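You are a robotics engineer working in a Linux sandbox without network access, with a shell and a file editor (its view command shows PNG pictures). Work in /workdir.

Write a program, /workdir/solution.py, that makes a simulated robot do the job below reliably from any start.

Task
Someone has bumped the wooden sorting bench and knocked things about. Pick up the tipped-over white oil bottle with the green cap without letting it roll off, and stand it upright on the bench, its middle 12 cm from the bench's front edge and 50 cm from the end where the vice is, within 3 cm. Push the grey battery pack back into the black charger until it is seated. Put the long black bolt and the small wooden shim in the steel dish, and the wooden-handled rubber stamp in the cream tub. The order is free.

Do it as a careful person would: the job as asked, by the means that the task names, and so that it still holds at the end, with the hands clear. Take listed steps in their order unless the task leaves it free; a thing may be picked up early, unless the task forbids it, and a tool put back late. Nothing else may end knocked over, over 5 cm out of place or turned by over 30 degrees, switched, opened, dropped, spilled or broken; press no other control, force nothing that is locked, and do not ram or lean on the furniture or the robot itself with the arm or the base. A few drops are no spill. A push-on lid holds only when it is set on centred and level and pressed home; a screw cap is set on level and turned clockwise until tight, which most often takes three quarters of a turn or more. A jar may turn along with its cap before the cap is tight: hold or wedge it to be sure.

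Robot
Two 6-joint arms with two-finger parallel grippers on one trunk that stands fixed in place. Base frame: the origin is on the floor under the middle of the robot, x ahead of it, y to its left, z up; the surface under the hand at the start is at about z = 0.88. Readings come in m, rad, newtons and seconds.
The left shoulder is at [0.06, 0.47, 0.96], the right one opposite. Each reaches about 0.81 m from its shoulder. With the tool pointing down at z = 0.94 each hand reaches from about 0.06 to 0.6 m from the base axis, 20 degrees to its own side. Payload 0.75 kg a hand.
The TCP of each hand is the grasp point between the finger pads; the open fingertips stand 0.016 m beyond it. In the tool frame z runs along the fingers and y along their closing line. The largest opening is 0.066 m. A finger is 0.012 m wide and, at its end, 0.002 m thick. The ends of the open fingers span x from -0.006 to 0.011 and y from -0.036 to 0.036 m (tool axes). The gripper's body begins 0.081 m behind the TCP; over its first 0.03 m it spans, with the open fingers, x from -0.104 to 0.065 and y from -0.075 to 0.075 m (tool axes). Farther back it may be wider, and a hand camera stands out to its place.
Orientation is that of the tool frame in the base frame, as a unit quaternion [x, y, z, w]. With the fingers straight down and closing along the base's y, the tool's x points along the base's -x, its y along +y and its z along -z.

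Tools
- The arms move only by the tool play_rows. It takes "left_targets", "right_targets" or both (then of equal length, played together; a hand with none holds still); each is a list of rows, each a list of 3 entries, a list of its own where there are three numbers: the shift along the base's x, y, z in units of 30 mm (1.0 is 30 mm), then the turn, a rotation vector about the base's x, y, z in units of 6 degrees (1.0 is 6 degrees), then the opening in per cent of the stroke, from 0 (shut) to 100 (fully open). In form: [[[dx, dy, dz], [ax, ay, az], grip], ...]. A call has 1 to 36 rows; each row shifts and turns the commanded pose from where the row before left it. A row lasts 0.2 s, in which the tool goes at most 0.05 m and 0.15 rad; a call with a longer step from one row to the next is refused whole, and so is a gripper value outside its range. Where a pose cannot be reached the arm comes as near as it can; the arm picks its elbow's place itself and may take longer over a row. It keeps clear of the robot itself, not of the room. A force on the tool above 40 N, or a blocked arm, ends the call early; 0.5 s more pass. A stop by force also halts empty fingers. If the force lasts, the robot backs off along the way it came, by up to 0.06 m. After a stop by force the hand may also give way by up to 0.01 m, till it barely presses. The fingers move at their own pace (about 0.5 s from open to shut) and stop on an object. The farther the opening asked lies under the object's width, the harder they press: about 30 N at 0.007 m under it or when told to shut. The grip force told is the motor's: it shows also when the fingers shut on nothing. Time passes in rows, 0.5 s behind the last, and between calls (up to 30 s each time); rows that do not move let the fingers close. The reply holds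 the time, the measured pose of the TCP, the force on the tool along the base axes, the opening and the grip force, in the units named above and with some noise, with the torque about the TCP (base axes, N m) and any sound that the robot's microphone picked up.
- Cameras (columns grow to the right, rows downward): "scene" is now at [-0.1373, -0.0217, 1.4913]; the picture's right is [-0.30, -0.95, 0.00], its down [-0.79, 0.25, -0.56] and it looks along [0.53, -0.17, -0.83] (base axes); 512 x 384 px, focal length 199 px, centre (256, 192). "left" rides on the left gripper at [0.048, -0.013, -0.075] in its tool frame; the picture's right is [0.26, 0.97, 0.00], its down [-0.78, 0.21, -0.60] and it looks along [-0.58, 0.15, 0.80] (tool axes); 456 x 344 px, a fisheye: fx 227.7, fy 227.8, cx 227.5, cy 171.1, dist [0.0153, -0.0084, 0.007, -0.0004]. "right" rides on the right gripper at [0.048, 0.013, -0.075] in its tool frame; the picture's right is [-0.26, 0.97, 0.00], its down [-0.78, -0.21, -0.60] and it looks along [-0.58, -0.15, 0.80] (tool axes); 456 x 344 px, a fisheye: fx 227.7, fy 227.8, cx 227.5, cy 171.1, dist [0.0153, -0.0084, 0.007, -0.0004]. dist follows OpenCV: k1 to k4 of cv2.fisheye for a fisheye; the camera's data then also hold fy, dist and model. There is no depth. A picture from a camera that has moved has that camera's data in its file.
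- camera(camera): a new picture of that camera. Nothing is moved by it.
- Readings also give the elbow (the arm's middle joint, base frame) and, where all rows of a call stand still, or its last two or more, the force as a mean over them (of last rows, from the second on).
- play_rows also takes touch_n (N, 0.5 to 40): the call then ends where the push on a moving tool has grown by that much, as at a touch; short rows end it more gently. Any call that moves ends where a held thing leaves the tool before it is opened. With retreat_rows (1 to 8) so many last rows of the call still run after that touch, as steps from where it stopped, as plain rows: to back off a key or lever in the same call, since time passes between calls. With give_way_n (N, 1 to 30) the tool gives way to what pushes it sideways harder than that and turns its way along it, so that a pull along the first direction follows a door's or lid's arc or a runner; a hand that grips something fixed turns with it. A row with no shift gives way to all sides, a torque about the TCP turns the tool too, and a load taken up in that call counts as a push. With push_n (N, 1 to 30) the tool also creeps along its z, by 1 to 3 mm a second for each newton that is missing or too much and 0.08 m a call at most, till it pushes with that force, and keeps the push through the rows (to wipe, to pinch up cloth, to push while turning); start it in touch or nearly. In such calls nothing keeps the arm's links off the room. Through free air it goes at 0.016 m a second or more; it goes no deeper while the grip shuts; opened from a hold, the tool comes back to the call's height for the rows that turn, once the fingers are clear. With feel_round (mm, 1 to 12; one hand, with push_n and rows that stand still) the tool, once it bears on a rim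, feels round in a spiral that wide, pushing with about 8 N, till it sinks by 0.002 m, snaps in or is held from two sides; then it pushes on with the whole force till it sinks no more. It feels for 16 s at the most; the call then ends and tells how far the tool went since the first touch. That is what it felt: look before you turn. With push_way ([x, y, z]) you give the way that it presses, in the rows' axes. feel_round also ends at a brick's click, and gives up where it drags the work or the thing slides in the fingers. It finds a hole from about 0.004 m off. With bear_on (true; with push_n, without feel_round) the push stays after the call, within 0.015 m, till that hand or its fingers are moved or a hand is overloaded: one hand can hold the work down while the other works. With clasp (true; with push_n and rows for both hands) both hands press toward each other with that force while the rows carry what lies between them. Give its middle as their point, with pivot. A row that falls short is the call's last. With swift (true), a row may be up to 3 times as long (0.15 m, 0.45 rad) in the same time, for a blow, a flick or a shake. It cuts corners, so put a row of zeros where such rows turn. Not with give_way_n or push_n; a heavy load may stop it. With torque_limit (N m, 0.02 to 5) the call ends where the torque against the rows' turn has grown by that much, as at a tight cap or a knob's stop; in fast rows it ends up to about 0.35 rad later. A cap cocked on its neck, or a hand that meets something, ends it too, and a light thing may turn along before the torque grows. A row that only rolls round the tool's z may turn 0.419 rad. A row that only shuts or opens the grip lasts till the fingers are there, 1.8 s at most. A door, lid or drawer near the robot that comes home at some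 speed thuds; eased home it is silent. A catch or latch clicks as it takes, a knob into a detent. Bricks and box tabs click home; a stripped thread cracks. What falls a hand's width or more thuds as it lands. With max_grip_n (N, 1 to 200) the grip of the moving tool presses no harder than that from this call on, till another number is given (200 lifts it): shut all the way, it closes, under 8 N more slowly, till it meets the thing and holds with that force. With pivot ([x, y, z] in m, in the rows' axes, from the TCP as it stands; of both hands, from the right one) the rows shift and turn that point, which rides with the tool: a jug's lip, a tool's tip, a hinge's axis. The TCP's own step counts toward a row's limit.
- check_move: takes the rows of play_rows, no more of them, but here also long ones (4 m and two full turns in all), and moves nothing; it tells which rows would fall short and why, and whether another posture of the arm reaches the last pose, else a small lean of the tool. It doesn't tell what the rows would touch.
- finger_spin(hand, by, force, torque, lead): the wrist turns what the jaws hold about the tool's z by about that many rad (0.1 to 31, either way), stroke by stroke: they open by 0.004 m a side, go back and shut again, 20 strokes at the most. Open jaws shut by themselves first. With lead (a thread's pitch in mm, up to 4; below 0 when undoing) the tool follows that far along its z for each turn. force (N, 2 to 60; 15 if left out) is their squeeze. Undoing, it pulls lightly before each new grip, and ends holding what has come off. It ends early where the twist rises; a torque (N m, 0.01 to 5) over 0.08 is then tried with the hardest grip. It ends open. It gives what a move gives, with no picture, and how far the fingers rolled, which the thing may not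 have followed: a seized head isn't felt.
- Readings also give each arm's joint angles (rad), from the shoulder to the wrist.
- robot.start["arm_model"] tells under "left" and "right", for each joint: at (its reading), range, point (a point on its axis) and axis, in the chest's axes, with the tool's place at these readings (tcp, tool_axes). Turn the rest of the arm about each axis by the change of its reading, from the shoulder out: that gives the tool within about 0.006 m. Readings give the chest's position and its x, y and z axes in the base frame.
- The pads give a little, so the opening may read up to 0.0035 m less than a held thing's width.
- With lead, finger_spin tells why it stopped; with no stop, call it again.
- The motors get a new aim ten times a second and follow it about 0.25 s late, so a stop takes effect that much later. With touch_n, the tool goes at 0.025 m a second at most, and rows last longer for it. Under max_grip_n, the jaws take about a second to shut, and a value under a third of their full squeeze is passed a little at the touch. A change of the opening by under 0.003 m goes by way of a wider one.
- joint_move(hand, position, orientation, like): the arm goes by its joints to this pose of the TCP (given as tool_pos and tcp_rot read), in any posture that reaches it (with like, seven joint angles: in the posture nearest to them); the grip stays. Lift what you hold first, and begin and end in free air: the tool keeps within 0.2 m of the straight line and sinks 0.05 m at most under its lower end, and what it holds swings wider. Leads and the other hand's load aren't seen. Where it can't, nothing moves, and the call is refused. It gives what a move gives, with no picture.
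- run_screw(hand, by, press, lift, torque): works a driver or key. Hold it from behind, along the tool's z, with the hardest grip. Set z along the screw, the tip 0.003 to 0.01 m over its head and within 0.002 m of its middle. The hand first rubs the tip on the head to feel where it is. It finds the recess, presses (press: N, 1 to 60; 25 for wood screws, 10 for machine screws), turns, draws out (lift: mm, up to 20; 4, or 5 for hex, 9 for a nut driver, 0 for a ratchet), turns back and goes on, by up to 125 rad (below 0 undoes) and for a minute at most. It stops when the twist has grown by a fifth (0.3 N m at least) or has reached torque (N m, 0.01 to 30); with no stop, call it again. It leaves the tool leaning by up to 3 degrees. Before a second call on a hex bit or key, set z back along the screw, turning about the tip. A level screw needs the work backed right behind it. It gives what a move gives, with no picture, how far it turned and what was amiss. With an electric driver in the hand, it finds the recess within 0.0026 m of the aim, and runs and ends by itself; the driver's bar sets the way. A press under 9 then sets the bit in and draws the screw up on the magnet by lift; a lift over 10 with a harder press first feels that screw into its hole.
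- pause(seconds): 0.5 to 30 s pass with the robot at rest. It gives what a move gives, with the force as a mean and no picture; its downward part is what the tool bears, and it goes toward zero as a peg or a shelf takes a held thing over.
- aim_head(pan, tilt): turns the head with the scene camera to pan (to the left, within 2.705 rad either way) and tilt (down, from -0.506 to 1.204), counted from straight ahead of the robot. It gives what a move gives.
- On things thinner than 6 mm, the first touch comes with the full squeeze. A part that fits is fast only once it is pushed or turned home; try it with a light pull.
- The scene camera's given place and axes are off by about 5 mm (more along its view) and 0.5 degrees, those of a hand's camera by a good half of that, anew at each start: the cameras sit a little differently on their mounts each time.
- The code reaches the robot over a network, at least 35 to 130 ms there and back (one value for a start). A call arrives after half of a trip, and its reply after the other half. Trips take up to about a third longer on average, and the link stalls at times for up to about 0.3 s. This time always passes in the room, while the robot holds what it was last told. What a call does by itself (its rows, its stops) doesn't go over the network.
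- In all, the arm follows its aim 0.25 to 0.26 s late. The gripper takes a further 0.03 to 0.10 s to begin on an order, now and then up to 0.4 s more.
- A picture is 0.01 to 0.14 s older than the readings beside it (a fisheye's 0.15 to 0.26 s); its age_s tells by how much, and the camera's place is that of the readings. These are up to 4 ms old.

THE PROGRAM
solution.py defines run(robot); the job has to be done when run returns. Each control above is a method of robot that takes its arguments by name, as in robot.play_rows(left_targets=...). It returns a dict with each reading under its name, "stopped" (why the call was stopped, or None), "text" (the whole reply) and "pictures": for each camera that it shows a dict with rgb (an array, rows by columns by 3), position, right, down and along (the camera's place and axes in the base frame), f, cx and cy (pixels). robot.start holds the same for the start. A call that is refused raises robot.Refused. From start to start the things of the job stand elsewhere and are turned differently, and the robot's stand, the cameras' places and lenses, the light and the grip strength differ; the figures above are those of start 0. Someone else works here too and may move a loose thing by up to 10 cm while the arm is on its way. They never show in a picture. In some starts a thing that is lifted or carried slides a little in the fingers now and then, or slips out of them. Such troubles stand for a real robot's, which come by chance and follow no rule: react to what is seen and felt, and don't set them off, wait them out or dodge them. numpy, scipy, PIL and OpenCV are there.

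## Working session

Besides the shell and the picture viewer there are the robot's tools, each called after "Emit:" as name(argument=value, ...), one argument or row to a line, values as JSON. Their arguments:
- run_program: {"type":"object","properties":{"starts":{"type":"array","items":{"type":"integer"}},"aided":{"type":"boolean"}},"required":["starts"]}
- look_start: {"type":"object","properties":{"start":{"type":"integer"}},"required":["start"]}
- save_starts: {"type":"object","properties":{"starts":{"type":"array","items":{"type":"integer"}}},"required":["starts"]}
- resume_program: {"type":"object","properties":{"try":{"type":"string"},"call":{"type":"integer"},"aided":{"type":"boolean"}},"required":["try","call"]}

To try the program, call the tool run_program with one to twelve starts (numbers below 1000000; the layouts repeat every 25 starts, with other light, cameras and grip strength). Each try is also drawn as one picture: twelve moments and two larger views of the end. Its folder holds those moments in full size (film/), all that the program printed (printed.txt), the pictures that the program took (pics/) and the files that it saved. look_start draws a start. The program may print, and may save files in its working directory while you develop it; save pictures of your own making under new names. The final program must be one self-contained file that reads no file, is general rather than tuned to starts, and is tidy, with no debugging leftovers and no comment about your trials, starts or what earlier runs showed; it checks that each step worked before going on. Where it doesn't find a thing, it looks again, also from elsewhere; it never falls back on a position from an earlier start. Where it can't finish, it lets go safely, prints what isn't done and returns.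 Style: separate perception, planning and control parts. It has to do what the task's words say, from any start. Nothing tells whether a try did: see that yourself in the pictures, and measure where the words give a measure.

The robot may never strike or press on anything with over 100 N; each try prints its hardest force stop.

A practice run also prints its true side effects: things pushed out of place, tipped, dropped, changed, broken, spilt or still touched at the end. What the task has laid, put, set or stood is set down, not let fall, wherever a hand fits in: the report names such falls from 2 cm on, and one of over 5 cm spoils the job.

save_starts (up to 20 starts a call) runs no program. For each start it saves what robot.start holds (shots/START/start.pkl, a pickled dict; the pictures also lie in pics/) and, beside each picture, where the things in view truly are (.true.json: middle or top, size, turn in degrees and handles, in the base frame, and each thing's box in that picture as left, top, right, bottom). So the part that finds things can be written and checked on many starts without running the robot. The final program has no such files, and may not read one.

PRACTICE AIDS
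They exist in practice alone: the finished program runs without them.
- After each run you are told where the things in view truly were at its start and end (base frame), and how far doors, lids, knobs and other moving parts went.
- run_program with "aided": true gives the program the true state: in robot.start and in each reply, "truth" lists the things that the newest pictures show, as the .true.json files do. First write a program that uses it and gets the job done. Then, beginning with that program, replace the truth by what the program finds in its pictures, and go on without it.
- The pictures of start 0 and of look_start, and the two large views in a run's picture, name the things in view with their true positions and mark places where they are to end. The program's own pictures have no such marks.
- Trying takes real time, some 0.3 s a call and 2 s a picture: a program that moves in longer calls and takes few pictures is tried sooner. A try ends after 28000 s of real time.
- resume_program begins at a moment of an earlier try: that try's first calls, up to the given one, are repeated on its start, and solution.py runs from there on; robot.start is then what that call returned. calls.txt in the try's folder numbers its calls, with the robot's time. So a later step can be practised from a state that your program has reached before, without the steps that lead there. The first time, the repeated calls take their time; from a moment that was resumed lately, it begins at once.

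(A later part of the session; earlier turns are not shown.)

```bash
cd /workdir; grep -A1 ">> final" runs/013_start{2,5,13}/trace.txt; cat src/p3b_fit.py
```

```text
runs/013_start2/trace.txt:   >> final [[ 0.02 -0.02  1.  ]
runs/013_start2/trace.txt- [-1.02 21.09 19.72]]
--
runs/013_start5/trace.txt:   >> final [[-0.01  0.    1.  ]
runs/013_start5/trace.txt- [ 0.35 19.17 19.71]]
--
runs/013_start13/trace.txt:   >> final [[ 0.01 -0.05  1.  ]
runs/013_start13/trace.txt- [ 2.9  20.22 23.84]]
# ======================================================================================
# Perception: finding the things
# ======================================================================================


def unhidden(points, eye, bodies):
    """Which points the eye sees past the given (shape, pose) bodies."""
    ways, seen = unit(eye - points), np.ones(len(points), bool)
    for shape, place in bodies:
        middle, radius = apply(place, shape.middle), length(shape.half)
        along = ((middle - points) * ways).sum(-1)
        near = np.flatnonzero(seen & (along > -radius) & (length(points + along[:, None] * ways - middle) < radius))
        if len(near):
            steps = along[near, None] + np.arange(-radius, radius, max(2.5 * MM, radius / 30))
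            sight = points[near, None] + steps[..., None] * ways[near, None]
            seen[near] = ((shape.distance(apply(inverse(place), sight)) > -0.4 * MM) | (steps < 2 * MM)).all(1)
    return seen


def shown(view, points, bodies):
    visible = (sample(view.clear, view.project(points)) > 0) & (points[:, Z] > BENCH_Z - 2 * MM)
    visible[visible] = unhidden(points[visible], view.position, bodies)
    return visible


@dataclass
class Outline:
    """Pieces of a model's edges in one view: where, which way across them, and the materials before and behind."""
    points: np.ndarray
    across: np.ndarray
    pixels: np.ndarray
    materials: np.ndarray

    @classmethod
    def of(cls, model, place, view, others):
        sight = unit(apply(inverse(place), view.position) - model.edge_points)
        facing = np.einsum('eij,ej->ei', model.edge_normals, sight)
        rim = (facing[:, 0] > 0) != (facing[:, 1] > 0)
        pick = np.flatnonzero(rim | (model.edge_marked & (facing.min(1) > 0.2)))
        rim, sight, facing, materials = rim[pick], sight[pick], facing[pick], model.edge_materials[pick]
        across = np.cross(model.edge_ways[pick], sight)
        outward = np.where(rim[:, None], model.edge_normals[pick].sum(1), np.diff(model.edge_inward[pick], axis=1)[:, 0])
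        across *= np.sign((across * outward).sum(-1))[:, None]
        materials[rim, 0], materials[rim, 1] = materials[rim, facing[rim].argmax(1)], OTHER
        points = apply(place, model.edge_points[pick])
        pixels = length(across) / length(points - view.position) * view.focal[0]
        keep = shown(view, points, [(model, place)] + others) & (pixels > 0.2)
        return cls(points[keep], unit(across[keep]) @ place[:3, :3].T, np.minimum(pixels[keep], 5), materials[keep])

    def measure(self, view, reach):
        """How far across each piece the picture's edge lies, how marked it is (0 to 1), and a pixel's size."""
        pixel = length(self.points - view.position) / view.focal[0]
        half = int(np.clip(reach / pixel.mean(), 2, 24)) + 4
        steps = np.arange(-half, half + 1)
        spots = view.project(self.points[:, None] + (steps * pixel[:, None])[..., None] * self.across[:, None])
        rgb = sample(view.levelled, spots)
        contrast = length(rgb[:, 2:] - rgb[:, :-2])[:, 2:-2]
        sharp = contrast / (contrast + 10 + 0.08 * length(rgb[:, 3:-3]))
        likeness = view.likeness(spots[:, :, None], self.materials[:, None])
        change = likeness[..., 0] - likeness[..., 1]
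        before, behind = change[:, :-6] + change[:, 1:-5], change[:, 5:-1] + change[:, 6:]
        same = (self.materials[:, :1] == self.materials[:, 1:]) | (self.materials[:, :1] == OTHER)
        fitting = np.where(same, 0.4, 0.2 * likeness[:, 1:-5, 0] + 0.8 * np.clip((before - behind) / 2, 0, 1))
        clear = sample(view.clear, spots) > 0
        crest = (contrast[:, 1:-1] >= contrast[:, :-2]) & (contrast[:, 1:-1] > contrast[:, 2:])
        marked = (sharp * (0.05 + fitting) * clear[:, :-6] * clear[:, 6:])[:, 1:-1] * crest
        best = np.argmax(marked * np.exp(-0.5 * (steps[4:-4] / (half - 3)) ** 2), 1)
        rows = np.arange(len(best))
        fine = np.clip(peak(contrast[rows, best + np.arange(3)[:, None]]), -0.5, 0.5)
        return (steps[4:-4][best] + fine) * pixel, marked[rows, best], pixel


def refine(model, place, views, others, stiffness, reaches):
    """Move a model onto its edges in the views. stiffness (6 x 6) ties its middle and axes to the given pose."""
    centred = pose(p=model.middle)
    first = place = place @ centred
    for reach in reaches:
        slopes, misses, spreads, weights = [], [], [], []
        for view in views:
            outline = Outline.of(model, place @ inverse(centred), view, others)
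            if len(outline.points) > 3:
                miss, marked, pixel = outline.measure(view, reach)
                weight = np.minimum(marked / 0.35, 1) ** 2 * outline.pixels
                slopes.append(np.c_[outline.across, np.cross(outline.points - place[:3, 3], outline.across)])
                misses.append(miss), spreads.append(0.5 * pixel + 0.25 * MM)
                weights.append(weight * min(0.1, 25 / outline.pixels.sum()))
        if not slopes:
            break
        slope, miss, spread, weight = map(np.concatenate, (slopes, misses, spreads, weights))
        step, offset = np.zeros(6), difference(place, first)
        for tolerance in np.linspace(reach / 2, reach / 8, 4):
            trust = weight / spread ** 2 / (1 + ((miss - slope @ step) / np.maximum(tolerance, spread)) ** 2) ** 2
            step = np.linalg.solve((slope.T * trust) @ slope + stiffness, (slope.T * trust) @ miss - stiffness @ offset)
        place = nudged(place, step)
    return place @ inverse(centred)


def visible_faces(model, place, view, others, most=250):
    """Points, materials and sizes in pixels of the model's faces that the view shows, and their share of its front."""
    sight = apply(inverse(place), view.position) - model.face_points
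    size = model.face_areas * (model.face_normals * sight).sum(-1) / length(sight) ** 3 * view.focal[0] ** 2
    pick = np.flatnonzero((size > 0) & (model.face_materials != OTHER))
    stride = len(pick) // most + 1
    pick = pick[::stride]
    points = apply(place, model.face_points[pick])
    front = unhidden(points, view.position, [(model, place)])
    keep = front & shown(view, points, others)
    size = size[pick] * stride
    return points[keep], model.face_materials[pick[keep]], size[keep], size[keep].sum() / (size[front].sum() + 1e-9)


def sight_value(model, place, view, others):
    """How much a view tells about a thing at this place: about 1 for the whole of it from 0.2 m."""
    far = length(apply(place, model.middle) - view.position)
    return visible_faces(model, place, view, others, 60)[3] ** 1.5 * min(1.5, (0.2 / far) ** 1.5)


def agreement(model, place, views, others):
    """How well the views bear out a thing at this place, by its colours and its edges on every side, from 0 to 1."""
    colours, sides = np.zeros((2, OTHER)), np.zeros((2, 6))
    for view in views:
        points, materials, size, share = visible_faces(model, place, view, others)
        outline = Outline.of(model, place, view, others)
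        if share < 0.1 or len(outline.points) < 4:
            continue
        likeness = view.likeness(view.project(points), materials)
        colours += [np.bincount(materials, part, OTHER) for part in (likeness * size, size)]
        miss, marked, pixel = outline.measure(view, 2 * MM)
        support = np.clip(marked / 0.24 - 0.35, 0, 1) * np.exp(-0.5 * (miss / (pixel + 0.7 * MM)) ** 2)
        side = np.argmax(outline.across @ np.c_[place[:3, :3], -place[:3, :3]], 1)
        sides += [np.bincount(side, part, 6) for part in (support * outline.pixels, outline.pixels)]
    if not colours[1].any():
        return 0.0
    colour, edges = (np.exp(np.average(np.log((found + 0.1 * sought + 1e-9) / (1.1 * sought + 1e-9)), weights=sought ** 0.5))
                     for found, sought in (colours, sides))
    return float(np.sqrt(colour) * edges)


class Search:
    """Proposes poses for things from the colours that the views agree on, in cells above a part of the bench."""

    CELL, LEVELS = 4 * MM, np.array([4, 11, 19, 28, 38, 50, 64, 85, 112]) * MM
    BORDER = 0.09

    def __init__(self, views, bench, low, high):
        self.bench = bench
        self.x, self.y = (np.arange(a - self.BORDER, b + self.BORDER, self.CELL) for a, b in zip(low, high))
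        cells = apply(bench, self._cells(self.x, self.y)).astype(np.float32)
        self.colours, self.weights = [], []
        for view in views:
            pixels = view.project(cells)
            self.colours.append(view.colours(pixels))
            self.weights.append(sample(view.clear, pixels) / np.float32(0.02 + ((cells - view.position) ** 2).sum(-1)))
        self.total = sum(self.weights) + 2

    def _cells(self, x, y):
        return np.stack(np.broadcast_arrays(x[:, None], y, self.LEVELS[:, None, None]), -1)

    def _template(self, model, place):
        """Weights for the cells round a thing: positive in it, negative in a shell about it."""
        side = np.arange(-22, 23) * self.CELL
        points = apply(inverse(place), self._cells(side, side))
        distance = model.distance(points)
        if model.hollow:
            rim = np.abs(points[..., Z] - 2 * model.half[Z] + 4 * MM) < 7 * MM
            distance = np.where(rim, (points @ model.walls[:, :3].T + model.walls[:, 3]).max(-1), FAR)
        inside, shell = distance < 0.7 * MM, (distance > 4 * MM) & (distance < 14 * MM)
        return inside / max(inside.sum(), 1) - 0.8 * shell / shell.sum()

    def seeds(self, model, count, free):
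        """The likeliest poses of a model among those that free accepts."""
        table = PALETTE.table[[m for m in set(model.face_materials) if m != OTHER]].max(0) / np.float32(255)
        volume = sum(table[colours] * weights for colours, weights in zip(self.colours, self.weights)) / self.total
        shape = [cv2.getOptimalDFTSize(n) for n in volume.shape[1:]]
        spectrum = fft.rfft2(np.float32(volume ** 2), shape)
        first = round(self.BORDER / self.CELL)
        found = []
        for rest in model.rests:
            upright = abs(rest[Z, Z]) > 0.99
            span = 2 * np.pi / (model.symmetry or np.inf) if upright else 2 * np.pi
            for yaw in np.arange(0, span + 1e-9, min(np.pi / 9, 0.012 / model.half.max())):
                place = pose(turn(Z, yaw)) @ rest
                kernel = fft.rfft2(np.float32(self._template(model, place)), shape)
                score = np.roll(fft.irfft2((spectrum * kernel.conj()).sum(0), shape), 22, (0, 1))
                score = score[first:len(self.x) - first, first:len(self.y) - first]
                for i, j in np.argwhere((score == cv2.dilate(score, np.ones((11, 11)))) & (score > 0.5 * score.max())):
                    found.append((score[i, j], self.bench @ shifted(place, [self.x[first + i], self.y[first + j], 0])))
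        seeds = []
        for score, place in sorted(found, key=lambda pair: -pair[0]):
            if all(model.apart(place, seed) > 0.4 * model.half.max() for seed in seeds) and free(place):
                seeds.append(place)
                if len(seeds) == count:
                    break
        return seeds


def best_views(model, place, views, others, count):
    values = np.array([sight_value(model, place, view, others) for view in views])
    return [views[i] for i in np.argsort(-values)[:count] if values[i] > 0.02]


def fitted(model, seeds, views, others, stiffness, accept=None, reaches=(12, 8, 5, 3, 2)):
    """The best of the accepted poses that the seeds lead to, as (agreement, pose)."""
    results = [(0.0, None)]
    for seed in seeds:
        chosen = best_views(model, seed, views, others, 7)
        place = refine(model, seed, chosen, others, stiffness, np.array(reaches) * MM)
        if accept is None or accept(place):
            results.append((agreement(model, place, chosen, others), place))
    return max(results, key=lambda result: result[0])


def lookalikes(model, place):
    """Poses that a fit could have mistaken for this one: slid a little, turned round, or lying on another side."""
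    middle = apply(place, model.middle)
    longest = place[:3, np.argmax(model.half * (np.abs(place[Z, :3]) < 0.7))]
    ways = [longest, -longest] + ([np.cross(UP, longest), np.cross(longest, UP)] if np.ptp(model.half[:2]) < 0.01 else [])
    poses = [shifted(place, 0.018 * way * [1, 1, 0]) for way in ways]
    for rest in model.rests:
        heading = np.arctan2(*(place[:3, :3] @ rest[:3, :3].T)[[Y, X], X])
        turned = [pose(turn(Z, heading + k * np.pi / 2), [*middle[:2], BENCH_Z]) @ rest for k in range(4)]
        poses += [other for other in turned if np.abs(model.distance(apply(inverse(place) @ other, model.hull))).max() < 0.015]
    distinct = [place]
    for other in poses:
        if all(model.apart(other, known) > 0.01 for known in distinct):
            distinct.append(other)
    return distinct[1:]


def identified(model, seeds, views, others, stiffness, accept=None):
    """As fitted, but also tried against the poses that look like the best one."""
    best = fitted(model, seeds, views, others, stiffness, accept)
    for _ in range(3):
        rival = fitted(model, lookalikes(model, best[1]), views, others, stiffness, accept) if best[0] else best
        if rival[0] < best[0] + 0.005:
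            break
        best = rival
    return best
```

```bash
cd /workdir; cat src/p0_head.py src/p2a_solids.py; cat dev/show.py dev/build.py
```

```text
"""Tidy the sorting bench: stand the oil bottle up, seat the battery, put three loose things away.

The file has five parts: geometry, models, perception, planning and control, and then the job.
Lengths are in metres and angles in radians unless a name says otherwise; poses are 4 x 4 matrices.
"""
import itertools
from dataclasses import dataclass, field, replace

import cv2
import numpy as np
from scipy import fft
from scipy.spatial import ConvexHull
from scipy.spatial.transform import Rotation

cv2.setNumThreads(1)
# ======================================================================================
# Models: the shapes of the things, of the bench's fittings and of the gripper
# ======================================================================================

MM = 0.001
FAR = 0.06
MAX_GAP = 0.066
WOOD, WHITE, GREEN, ORANGE, OLIVE, BLACK, GREY, PLATE, CREAM, STEEL, SLATE, BLUE, OTHER = range(13)


class Solid:
    """A profile swept round a core rectangle: a box, a rounded block, a bowl or a body of revolution.

    The profile runs from the bottom outward and up, as (distance from the core, height, material of the
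    surface from there on). The first and the last point are closed by flat faces. All sizes are in mm.
    Distances leave out a bowl's floor, so that they tell the room between its walls.
    """

    SPACING = 5 * MM

    def __init__(self, core, profile, at=(0, 0), underside=None):
        self.core, self.at = np.array(core) * MM, np.array([*at, 0]) * MM
        self.profile = np.array([p[:2] for p in profile]) * MM
        self.materials = [profile[0][2] if underside is None else underside] + [p[2] for p in profile]
        self.corner = np.array([-FAR, self.profile[:, 1].min() - FAR])
        outline = np.vstack([[-1, self.profile[0, 1]], self.profile, [-1, self.profile[-1, 1]]])
        if self.profile[-1, 1] < self.profile[:, 1].max():
            outline[[0, -1]] = self.profile[[0, -1]] - [0, 1]
        out, up = (np.arange(low, high + FAR, MM) for low, high in zip(self.corner, self.profile.max(0)))
        cells = np.stack(np.meshgrid(out, up), -1)
        nearest, inside = np.full(cells.shape[:2], FAR), np.zeros(cells.shape[:2], bool)
        for a, b in zip(outline, outline[1:]):
            along = np.clip((cells - a) @ (b - a) / ((b - a) @ (b - a)), 0, 1)
            nearest = np.minimum(nearest, length(cells - a - along[..., None] * (b - a)))
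            if a[1] != b[1]:
                crossing = a[0] + (cells[..., 1] - a[1]) * (b[0] - a[0]) / (b[1] - a[1])
                inside ^= ((a[1] > cells[..., 1]) != (b[1] > cells[..., 1])) & (cells[..., 0] < crossing)
        self.table = (np.where(inside, -nearest, nearest) - FAR).astype(np.float32)

    def distance(self, points):
        """Signed distance to the surface, up to FAR."""
        dx, dy = (np.abs(points[..., i] - self.at[i]) - self.core[i] for i in (X, Y))
        out = np.hypot(np.maximum(dx, 0), np.maximum(dy, 0)) + np.clip(np.maximum(dx, dy), -FAR + MM, 0)
        return sample(self.table, (np.stack([out, points[..., Z]], -1) - self.corner) / MM) + FAR

    def _ring(self):
        """Points round the core and the outward direction at each."""
        steps = int(np.clip(self.profile[:, 0].max() / 0.003 + 2, 2, 12))
        corners = self.core * [[1, 1], [-1, 1], [-1, -1], [1, -1], [1, 1]]
        ring = []
        for k, (here, ahead) in enumerate(zip(corners, corners[1:])):
            ring += [[*here, (k + i / steps) * np.pi / 2] for i in range(steps)]
            count = int(np.ceil(length(ahead - here) / self.SPACING))
            ring += [[*(here + (ahead - here) * i / count), (k + 1) * np.pi / 2] for i in range(count)]
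        ring = np.array(ring)
        return ring[:, :2], np.c_[np.cos(ring[:, 2]), np.sin(ring[:, 2])]

    def mesh(self):
        """Vertices (levels, ring, 3), and the material of the band above each level."""
        knots = np.vstack([[0, self.profile[0, 1], 0], np.c_[self.profile, np.ones(len(self.profile))],
                           [0, self.profile[-1, 1], 0]])
        levels, materials = [], []
        for a, b, material in zip(knots, knots[1:], self.materials):
            count = int(np.ceil(length((b - a) * [1, 1, self.core.max()]) / self.SPACING))
            levels += list(np.linspace(a, b, count, endpoint=False))
            materials += [material] * count
        out, up, scale = np.array(levels + [knots[-1]]).T[:, :, None, None]
        core, outward = self._ring()
        flat = scale * core + out * outward
        return np.concatenate([flat, np.broadcast_to(up, flat.shape[:2] + (1,))], -1) + self.at, np.array(materials)


def block(x, y, z):
    """A box between the given bounds, in mm."""
    return Solid([np.ptp(x) / 2 - 1, np.ptp(y) / 2 - 1], [(1, z[0], OTHER), (1, z[1], OTHER)], (np.mean(x), np.mean(y)))


def patch(half, at, height, around, material):
    """A flat rectangle of another material on a top face, in mm."""
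    return Solid(np.subtract(half, 1), [(3.5, height - 0.6, around), (1, height, material)], at)


class Shape:
    """Solids that make up one body."""

    def __init__(self, *solids):
        self.solids = solids
        reach = [np.r_[s.core + s.profile[:, 0].max(), 0] for s in solids]
        low = np.min([s.at - r + UP * s.profile[:, 1].min() for s, r in zip(solids, reach)], 0)
        high = np.max([s.at + r + UP * s.profile[:, 1].max() for s, r in zip(solids, reach)], 0)
        self.middle, self.half = (low + high) / 2, (high - low) / 2

    def distance(self, points):
        return np.min([solid.distance(points) for solid in self.solids], 0)


class Model(Shape):
    """A thing of the job: a shape with the faces and edges by which it is recognised.

    rests are the ways it can lie, as (axis, degrees) from upright; symmetry tells how many times it looks
    the same in a turn about its own z (0: always); marks are flat patches and recesses that only show;
    wobble is how far it may lean from a rest.
    """

    def __init__(self, *solids, marks=(), rests=((X, 0),), symmetry=1, wobble=0.015):
        super().__init__(*solids)
        self.symmetry = symmetry
        faces, edges = zip(*[self._features(*solid.mesh()) for solid in solids + tuple(marks)])
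        faces, edges = np.vstack(faces), np.vstack(edges)
        faces = faces[(self.distance(faces[:, :3]) > -0.4 * MM) & (faces[:, 6] > 1e-8)]
        for mark in marks:
            faces = faces[(mark.distance(faces[:, :3]) > MM) | (faces[:, 7] == mark.materials[-1])]
        edges = edges[(self.distance(edges[:, :3]) > -0.4 * MM) & (length(edges[:, 3:6]) > 0.3 * MM)]
        self.face_points, self.face_normals, self.face_areas = faces[:, :3], faces[:, 3:6], faces[:, 6]
        self.face_materials = faces[:, 7].astype(int)
        self.edge_points, self.edge_ways = edges[:, :3], edges[:, 3:6]
        self.edge_normals, self.edge_inward = edges[:, 6:12].reshape(-1, 2, 3), edges[:, 12:18].reshape(-1, 2, 3)
        self.edge_materials = edges[:, 18:].astype(int)
        ridge = (self.edge_normals.prod(1).sum(-1) < 0.6) & ((self.edge_inward[:, 0] * self.edge_normals[:, 1]).sum(-1) < 0)
        self.edge_marked = ridge | (edges[:, 18] != edges[:, 19])
        vertices = np.vstack([solid.mesh()[0].reshape(-1, 3) for solid in solids])
        hull = ConvexHull(vertices)
        self.hull, self.walls = vertices[hull.vertices], np.unique(hull.equations.round(4), axis=0)
        self.points = thinned(vertices, 4 * MM)
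        self.rests = [self.resting(turn(axis, np.radians(angle))) for axis, angle in rests]
        self.hollow = self.distance(self.middle[None])[0] > 0.01
        self.unrest = np.diag(1 / np.array([0.02, 0.02, wobble * 0.05, wobble, wobble, 0.4]) ** 2)

    def apart(self, A, B):
        """How far the thing's points lie from each other in two poses, counting what looks the same as the same."""
        corners = self.middle + np.vstack([np.diag(self.half), -np.diag(self.half)])
        if not self.symmetry:
            corners = corners[[2, 5]]
        twins = pose(turn(Z, np.linspace(0, 2 * np.pi, self.symmetry or 1, endpoint=False)))
        return length(apply(A @ twins, corners) - apply(B, corners)).max(-1).min()

    def resting(self, R):
        """The pose with these axes that stands on z = 0 with its middle over the origin."""
        return pose(R, [*-(R @ self.middle)[:2], -(self.hull @ R[Z]).min()])

    @staticmethod
    def _features(v, materials):
        ahead = np.roll(v, -1, 1)
        centres = (v[:-1] + v[1:] + ahead[:-1] + ahead[1:]) / 4
        areas = np.cross(ahead[1:] - v[:-1], v[1:] - ahead[:-1]) / 2
        kinds = np.broadcast_to(materials[:, None, None], centres.shape[:2] + (1,))
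        face = np.concatenate([centres, unit(areas), length(areas)[..., None], kinds], -1)

        def edges(a, b, f, g):
            middle = (a + b) / 2
            return np.concatenate([middle, b - a, f[..., 3:6], g[..., 3:6], f[..., :3] - middle, g[..., :3] - middle,
                                   f[..., 7:], g[..., 7:]], -1).reshape(-1, 20)

        return face.reshape(-1, 8), np.vstack([edges(v[1:-1], ahead[1:-1], face[:-1], face[1:]),
                                               edges(v[:-1], v[1:], np.roll(face, 1, 1), face)])


def thinned(points, spacing):
    """The outermost point in each cell of a grid."""
    points = points[np.argsort(-length(points - points.mean(0)))]
    return points[np.unique(np.round(points / spacing).astype(int), axis=0, return_index=True)[1]]


def box_points(a, b, spacing):
    """Points on the faces of the body between two rectangles, each (x from, x to, y from, y to, z) in mm."""
    a, b = np.array(a) * MM, np.array(b) * MM
    points = []
    for x0, x1, y0, y1, z in np.linspace(a, b, int(abs(b[4] - a[4]) / spacing) + 2):
        x, y = grid(np.linspace(x0, x1, int((x1 - x0) / spacing) + 2), np.linspace(y0, y1, int((y1 - y0) / spacing) + 2))
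        on_face = np.isin(x, [x0, x1]) | np.isin(y, [y0, y1]) | (z in (a[4], b[4]))
        points.append(np.c_[x, y, np.full(len(x), z)][on_face])
    return np.vstack(points)


class Gripper:
    """The gripper in its tool frame. A finger's y counts from its pad."""

    FINGER = [(-1, 9, 0, 2.5, 16), (-8, 12.5, 0.5, 9, 0), (-21, 20, 4, 23, -30), (-29, 30, 6, 27, -48),
              (-23, 23, 6.5, 28, -60), (-23, 23, 6.5, 28, -73)]
    BODY = [((-24, 24, -76, 76, -73), (-24, 24, -76, 76, -98)), ((-42, 20, -22, 22, -87), (-42, 20, -22, 22, -133)),
            ((-106, -90, -27, 27, -97), (-116, -42, -27, 27, -120)), ((-116, -42, -27, 27, -120), (-80, -42, -27, 27, -135)),
            ((-25, 25, -28, 28, -133), (-25, 25, -28, 28, -225))]
    CAMERA = ((24, 65, 0, 28, -71), (24, 65, 0, 28, -93))
    PAD = np.array([3, 0, 6]) * MM
    BODY_MARGIN = 5 * MM

    sections = [box_points(a, b, 5 * MM if a[4] > -20 else 9 * MM) for a, b in zip(FINGER, FINGER[1:])]
    body = np.vstack([box_points(a, b, 14 * MM) for a, b in BODY])

    @classmethod
    def fingers(cls, gap):
        """The convex sections of both fingers."""
        return [(section + [0, gap / 2, 0]) * [1, side, 1] for section in cls.sections for side in (1, -1)]

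    @classmethod
    def lowest(cls, tools, gap):
        """The height of the fingers' lowest point in each of the given tool poses."""
        corners = np.array([(x, side * (y + gap / 2 / MM), z) for x0, x1, y0, y1, z in cls.FINGER
                            for x in (x0, x1) for y in (y0, y1) for side in (1, -1)]) * MM
        return (tools[..., Z, :3] @ corners.T).min(-1) + tools[..., Z, 3]

    @classmethod
    def points(cls, kin, gap):
        """Points on the whole gripper, and the extra room that each should keep."""
        fingers = np.vstack(cls.fingers(gap))
        body = np.vstack([cls.body, box_points(*cls.CAMERA, 10 * MM) * [1, -kin.sign, 1]])
        return np.vstack([fingers, body]), np.r_[np.zeros(len(fingers)), np.full(len(body), cls.BODY_MARGIN)]


def clear_pixels(camera, lens, gap, load=None):
    """The pixels of a hand camera that show the room: inside the lens's circle, beside the fingers and their load."""
    mask = np.zeros(camera.size[::-1], np.uint8)
    cv2.circle(mask, tuple(camera.centre.astype(int)), 246, 1, -1)
    mask[[0, -1]] = mask[:, [0, -1]] = 0
    for section in Gripper.fingers(gap) + ([] if load is None else [load]):
        pixels = camera.pixels(apply(inverse(lens), section))
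        cv2.fillConvexPoly(mask, cv2.convexHull(np.round(pixels).astype(np.int32)), 0)
    return cv2.erode(mask, np.ones((7, 7)))
# usage: show.py run idx,idx,... [draw names] 
exec(open('/workdir/dev/lib.py').read()); use('p0','p1','p2','p3','p4')
D=loadrun(sys.argv[1]); idx=[int(i) for i in sys.argv[2].split(',')]; names=sys.argv[3].split(',') if len(sys.argv)>3 else []
P=[l for l in D['log'] if l['kind']=='pic']; K,V=views_of(dict(D,log=[P[i] for i in idx])); ims=[]; k=float(os.environ.get('K',1.4))
for v in V:
    im=cv2.resize(np.clip(255*(v.levelled/255)**.8,0,255).astype(np.uint8),None,fx=k,fy=k,interpolation=cv2.INTER_CUBIC); l=v.log; poses=dict(l.get('poses',{}))
    if l.get('held'): poses[l['held'][0]]=v.tool@l['held'][1]
    for n in names:
        if n in poses:
            o=Outline.of(MODELS[n],poses[n],v,[(MODELS[m],p) for m,p in poses.items() if m!=n])
            for p in (v.project(o.points)+.5)*k-.5: cv2.circle(im,tuple((p*16).astype(int)),14,(255,0,0),-1,cv2.LINE_AA,4)
    ims.append(im)
sheet(ims,'tmp/s.png',cols=int(os.environ.get('C',2)),labels=idx)
import sys
out=sys.argv[1]; open(out,'w').write('\n\n'.join(open(f).read() for f in sys.argv[2:]))
```

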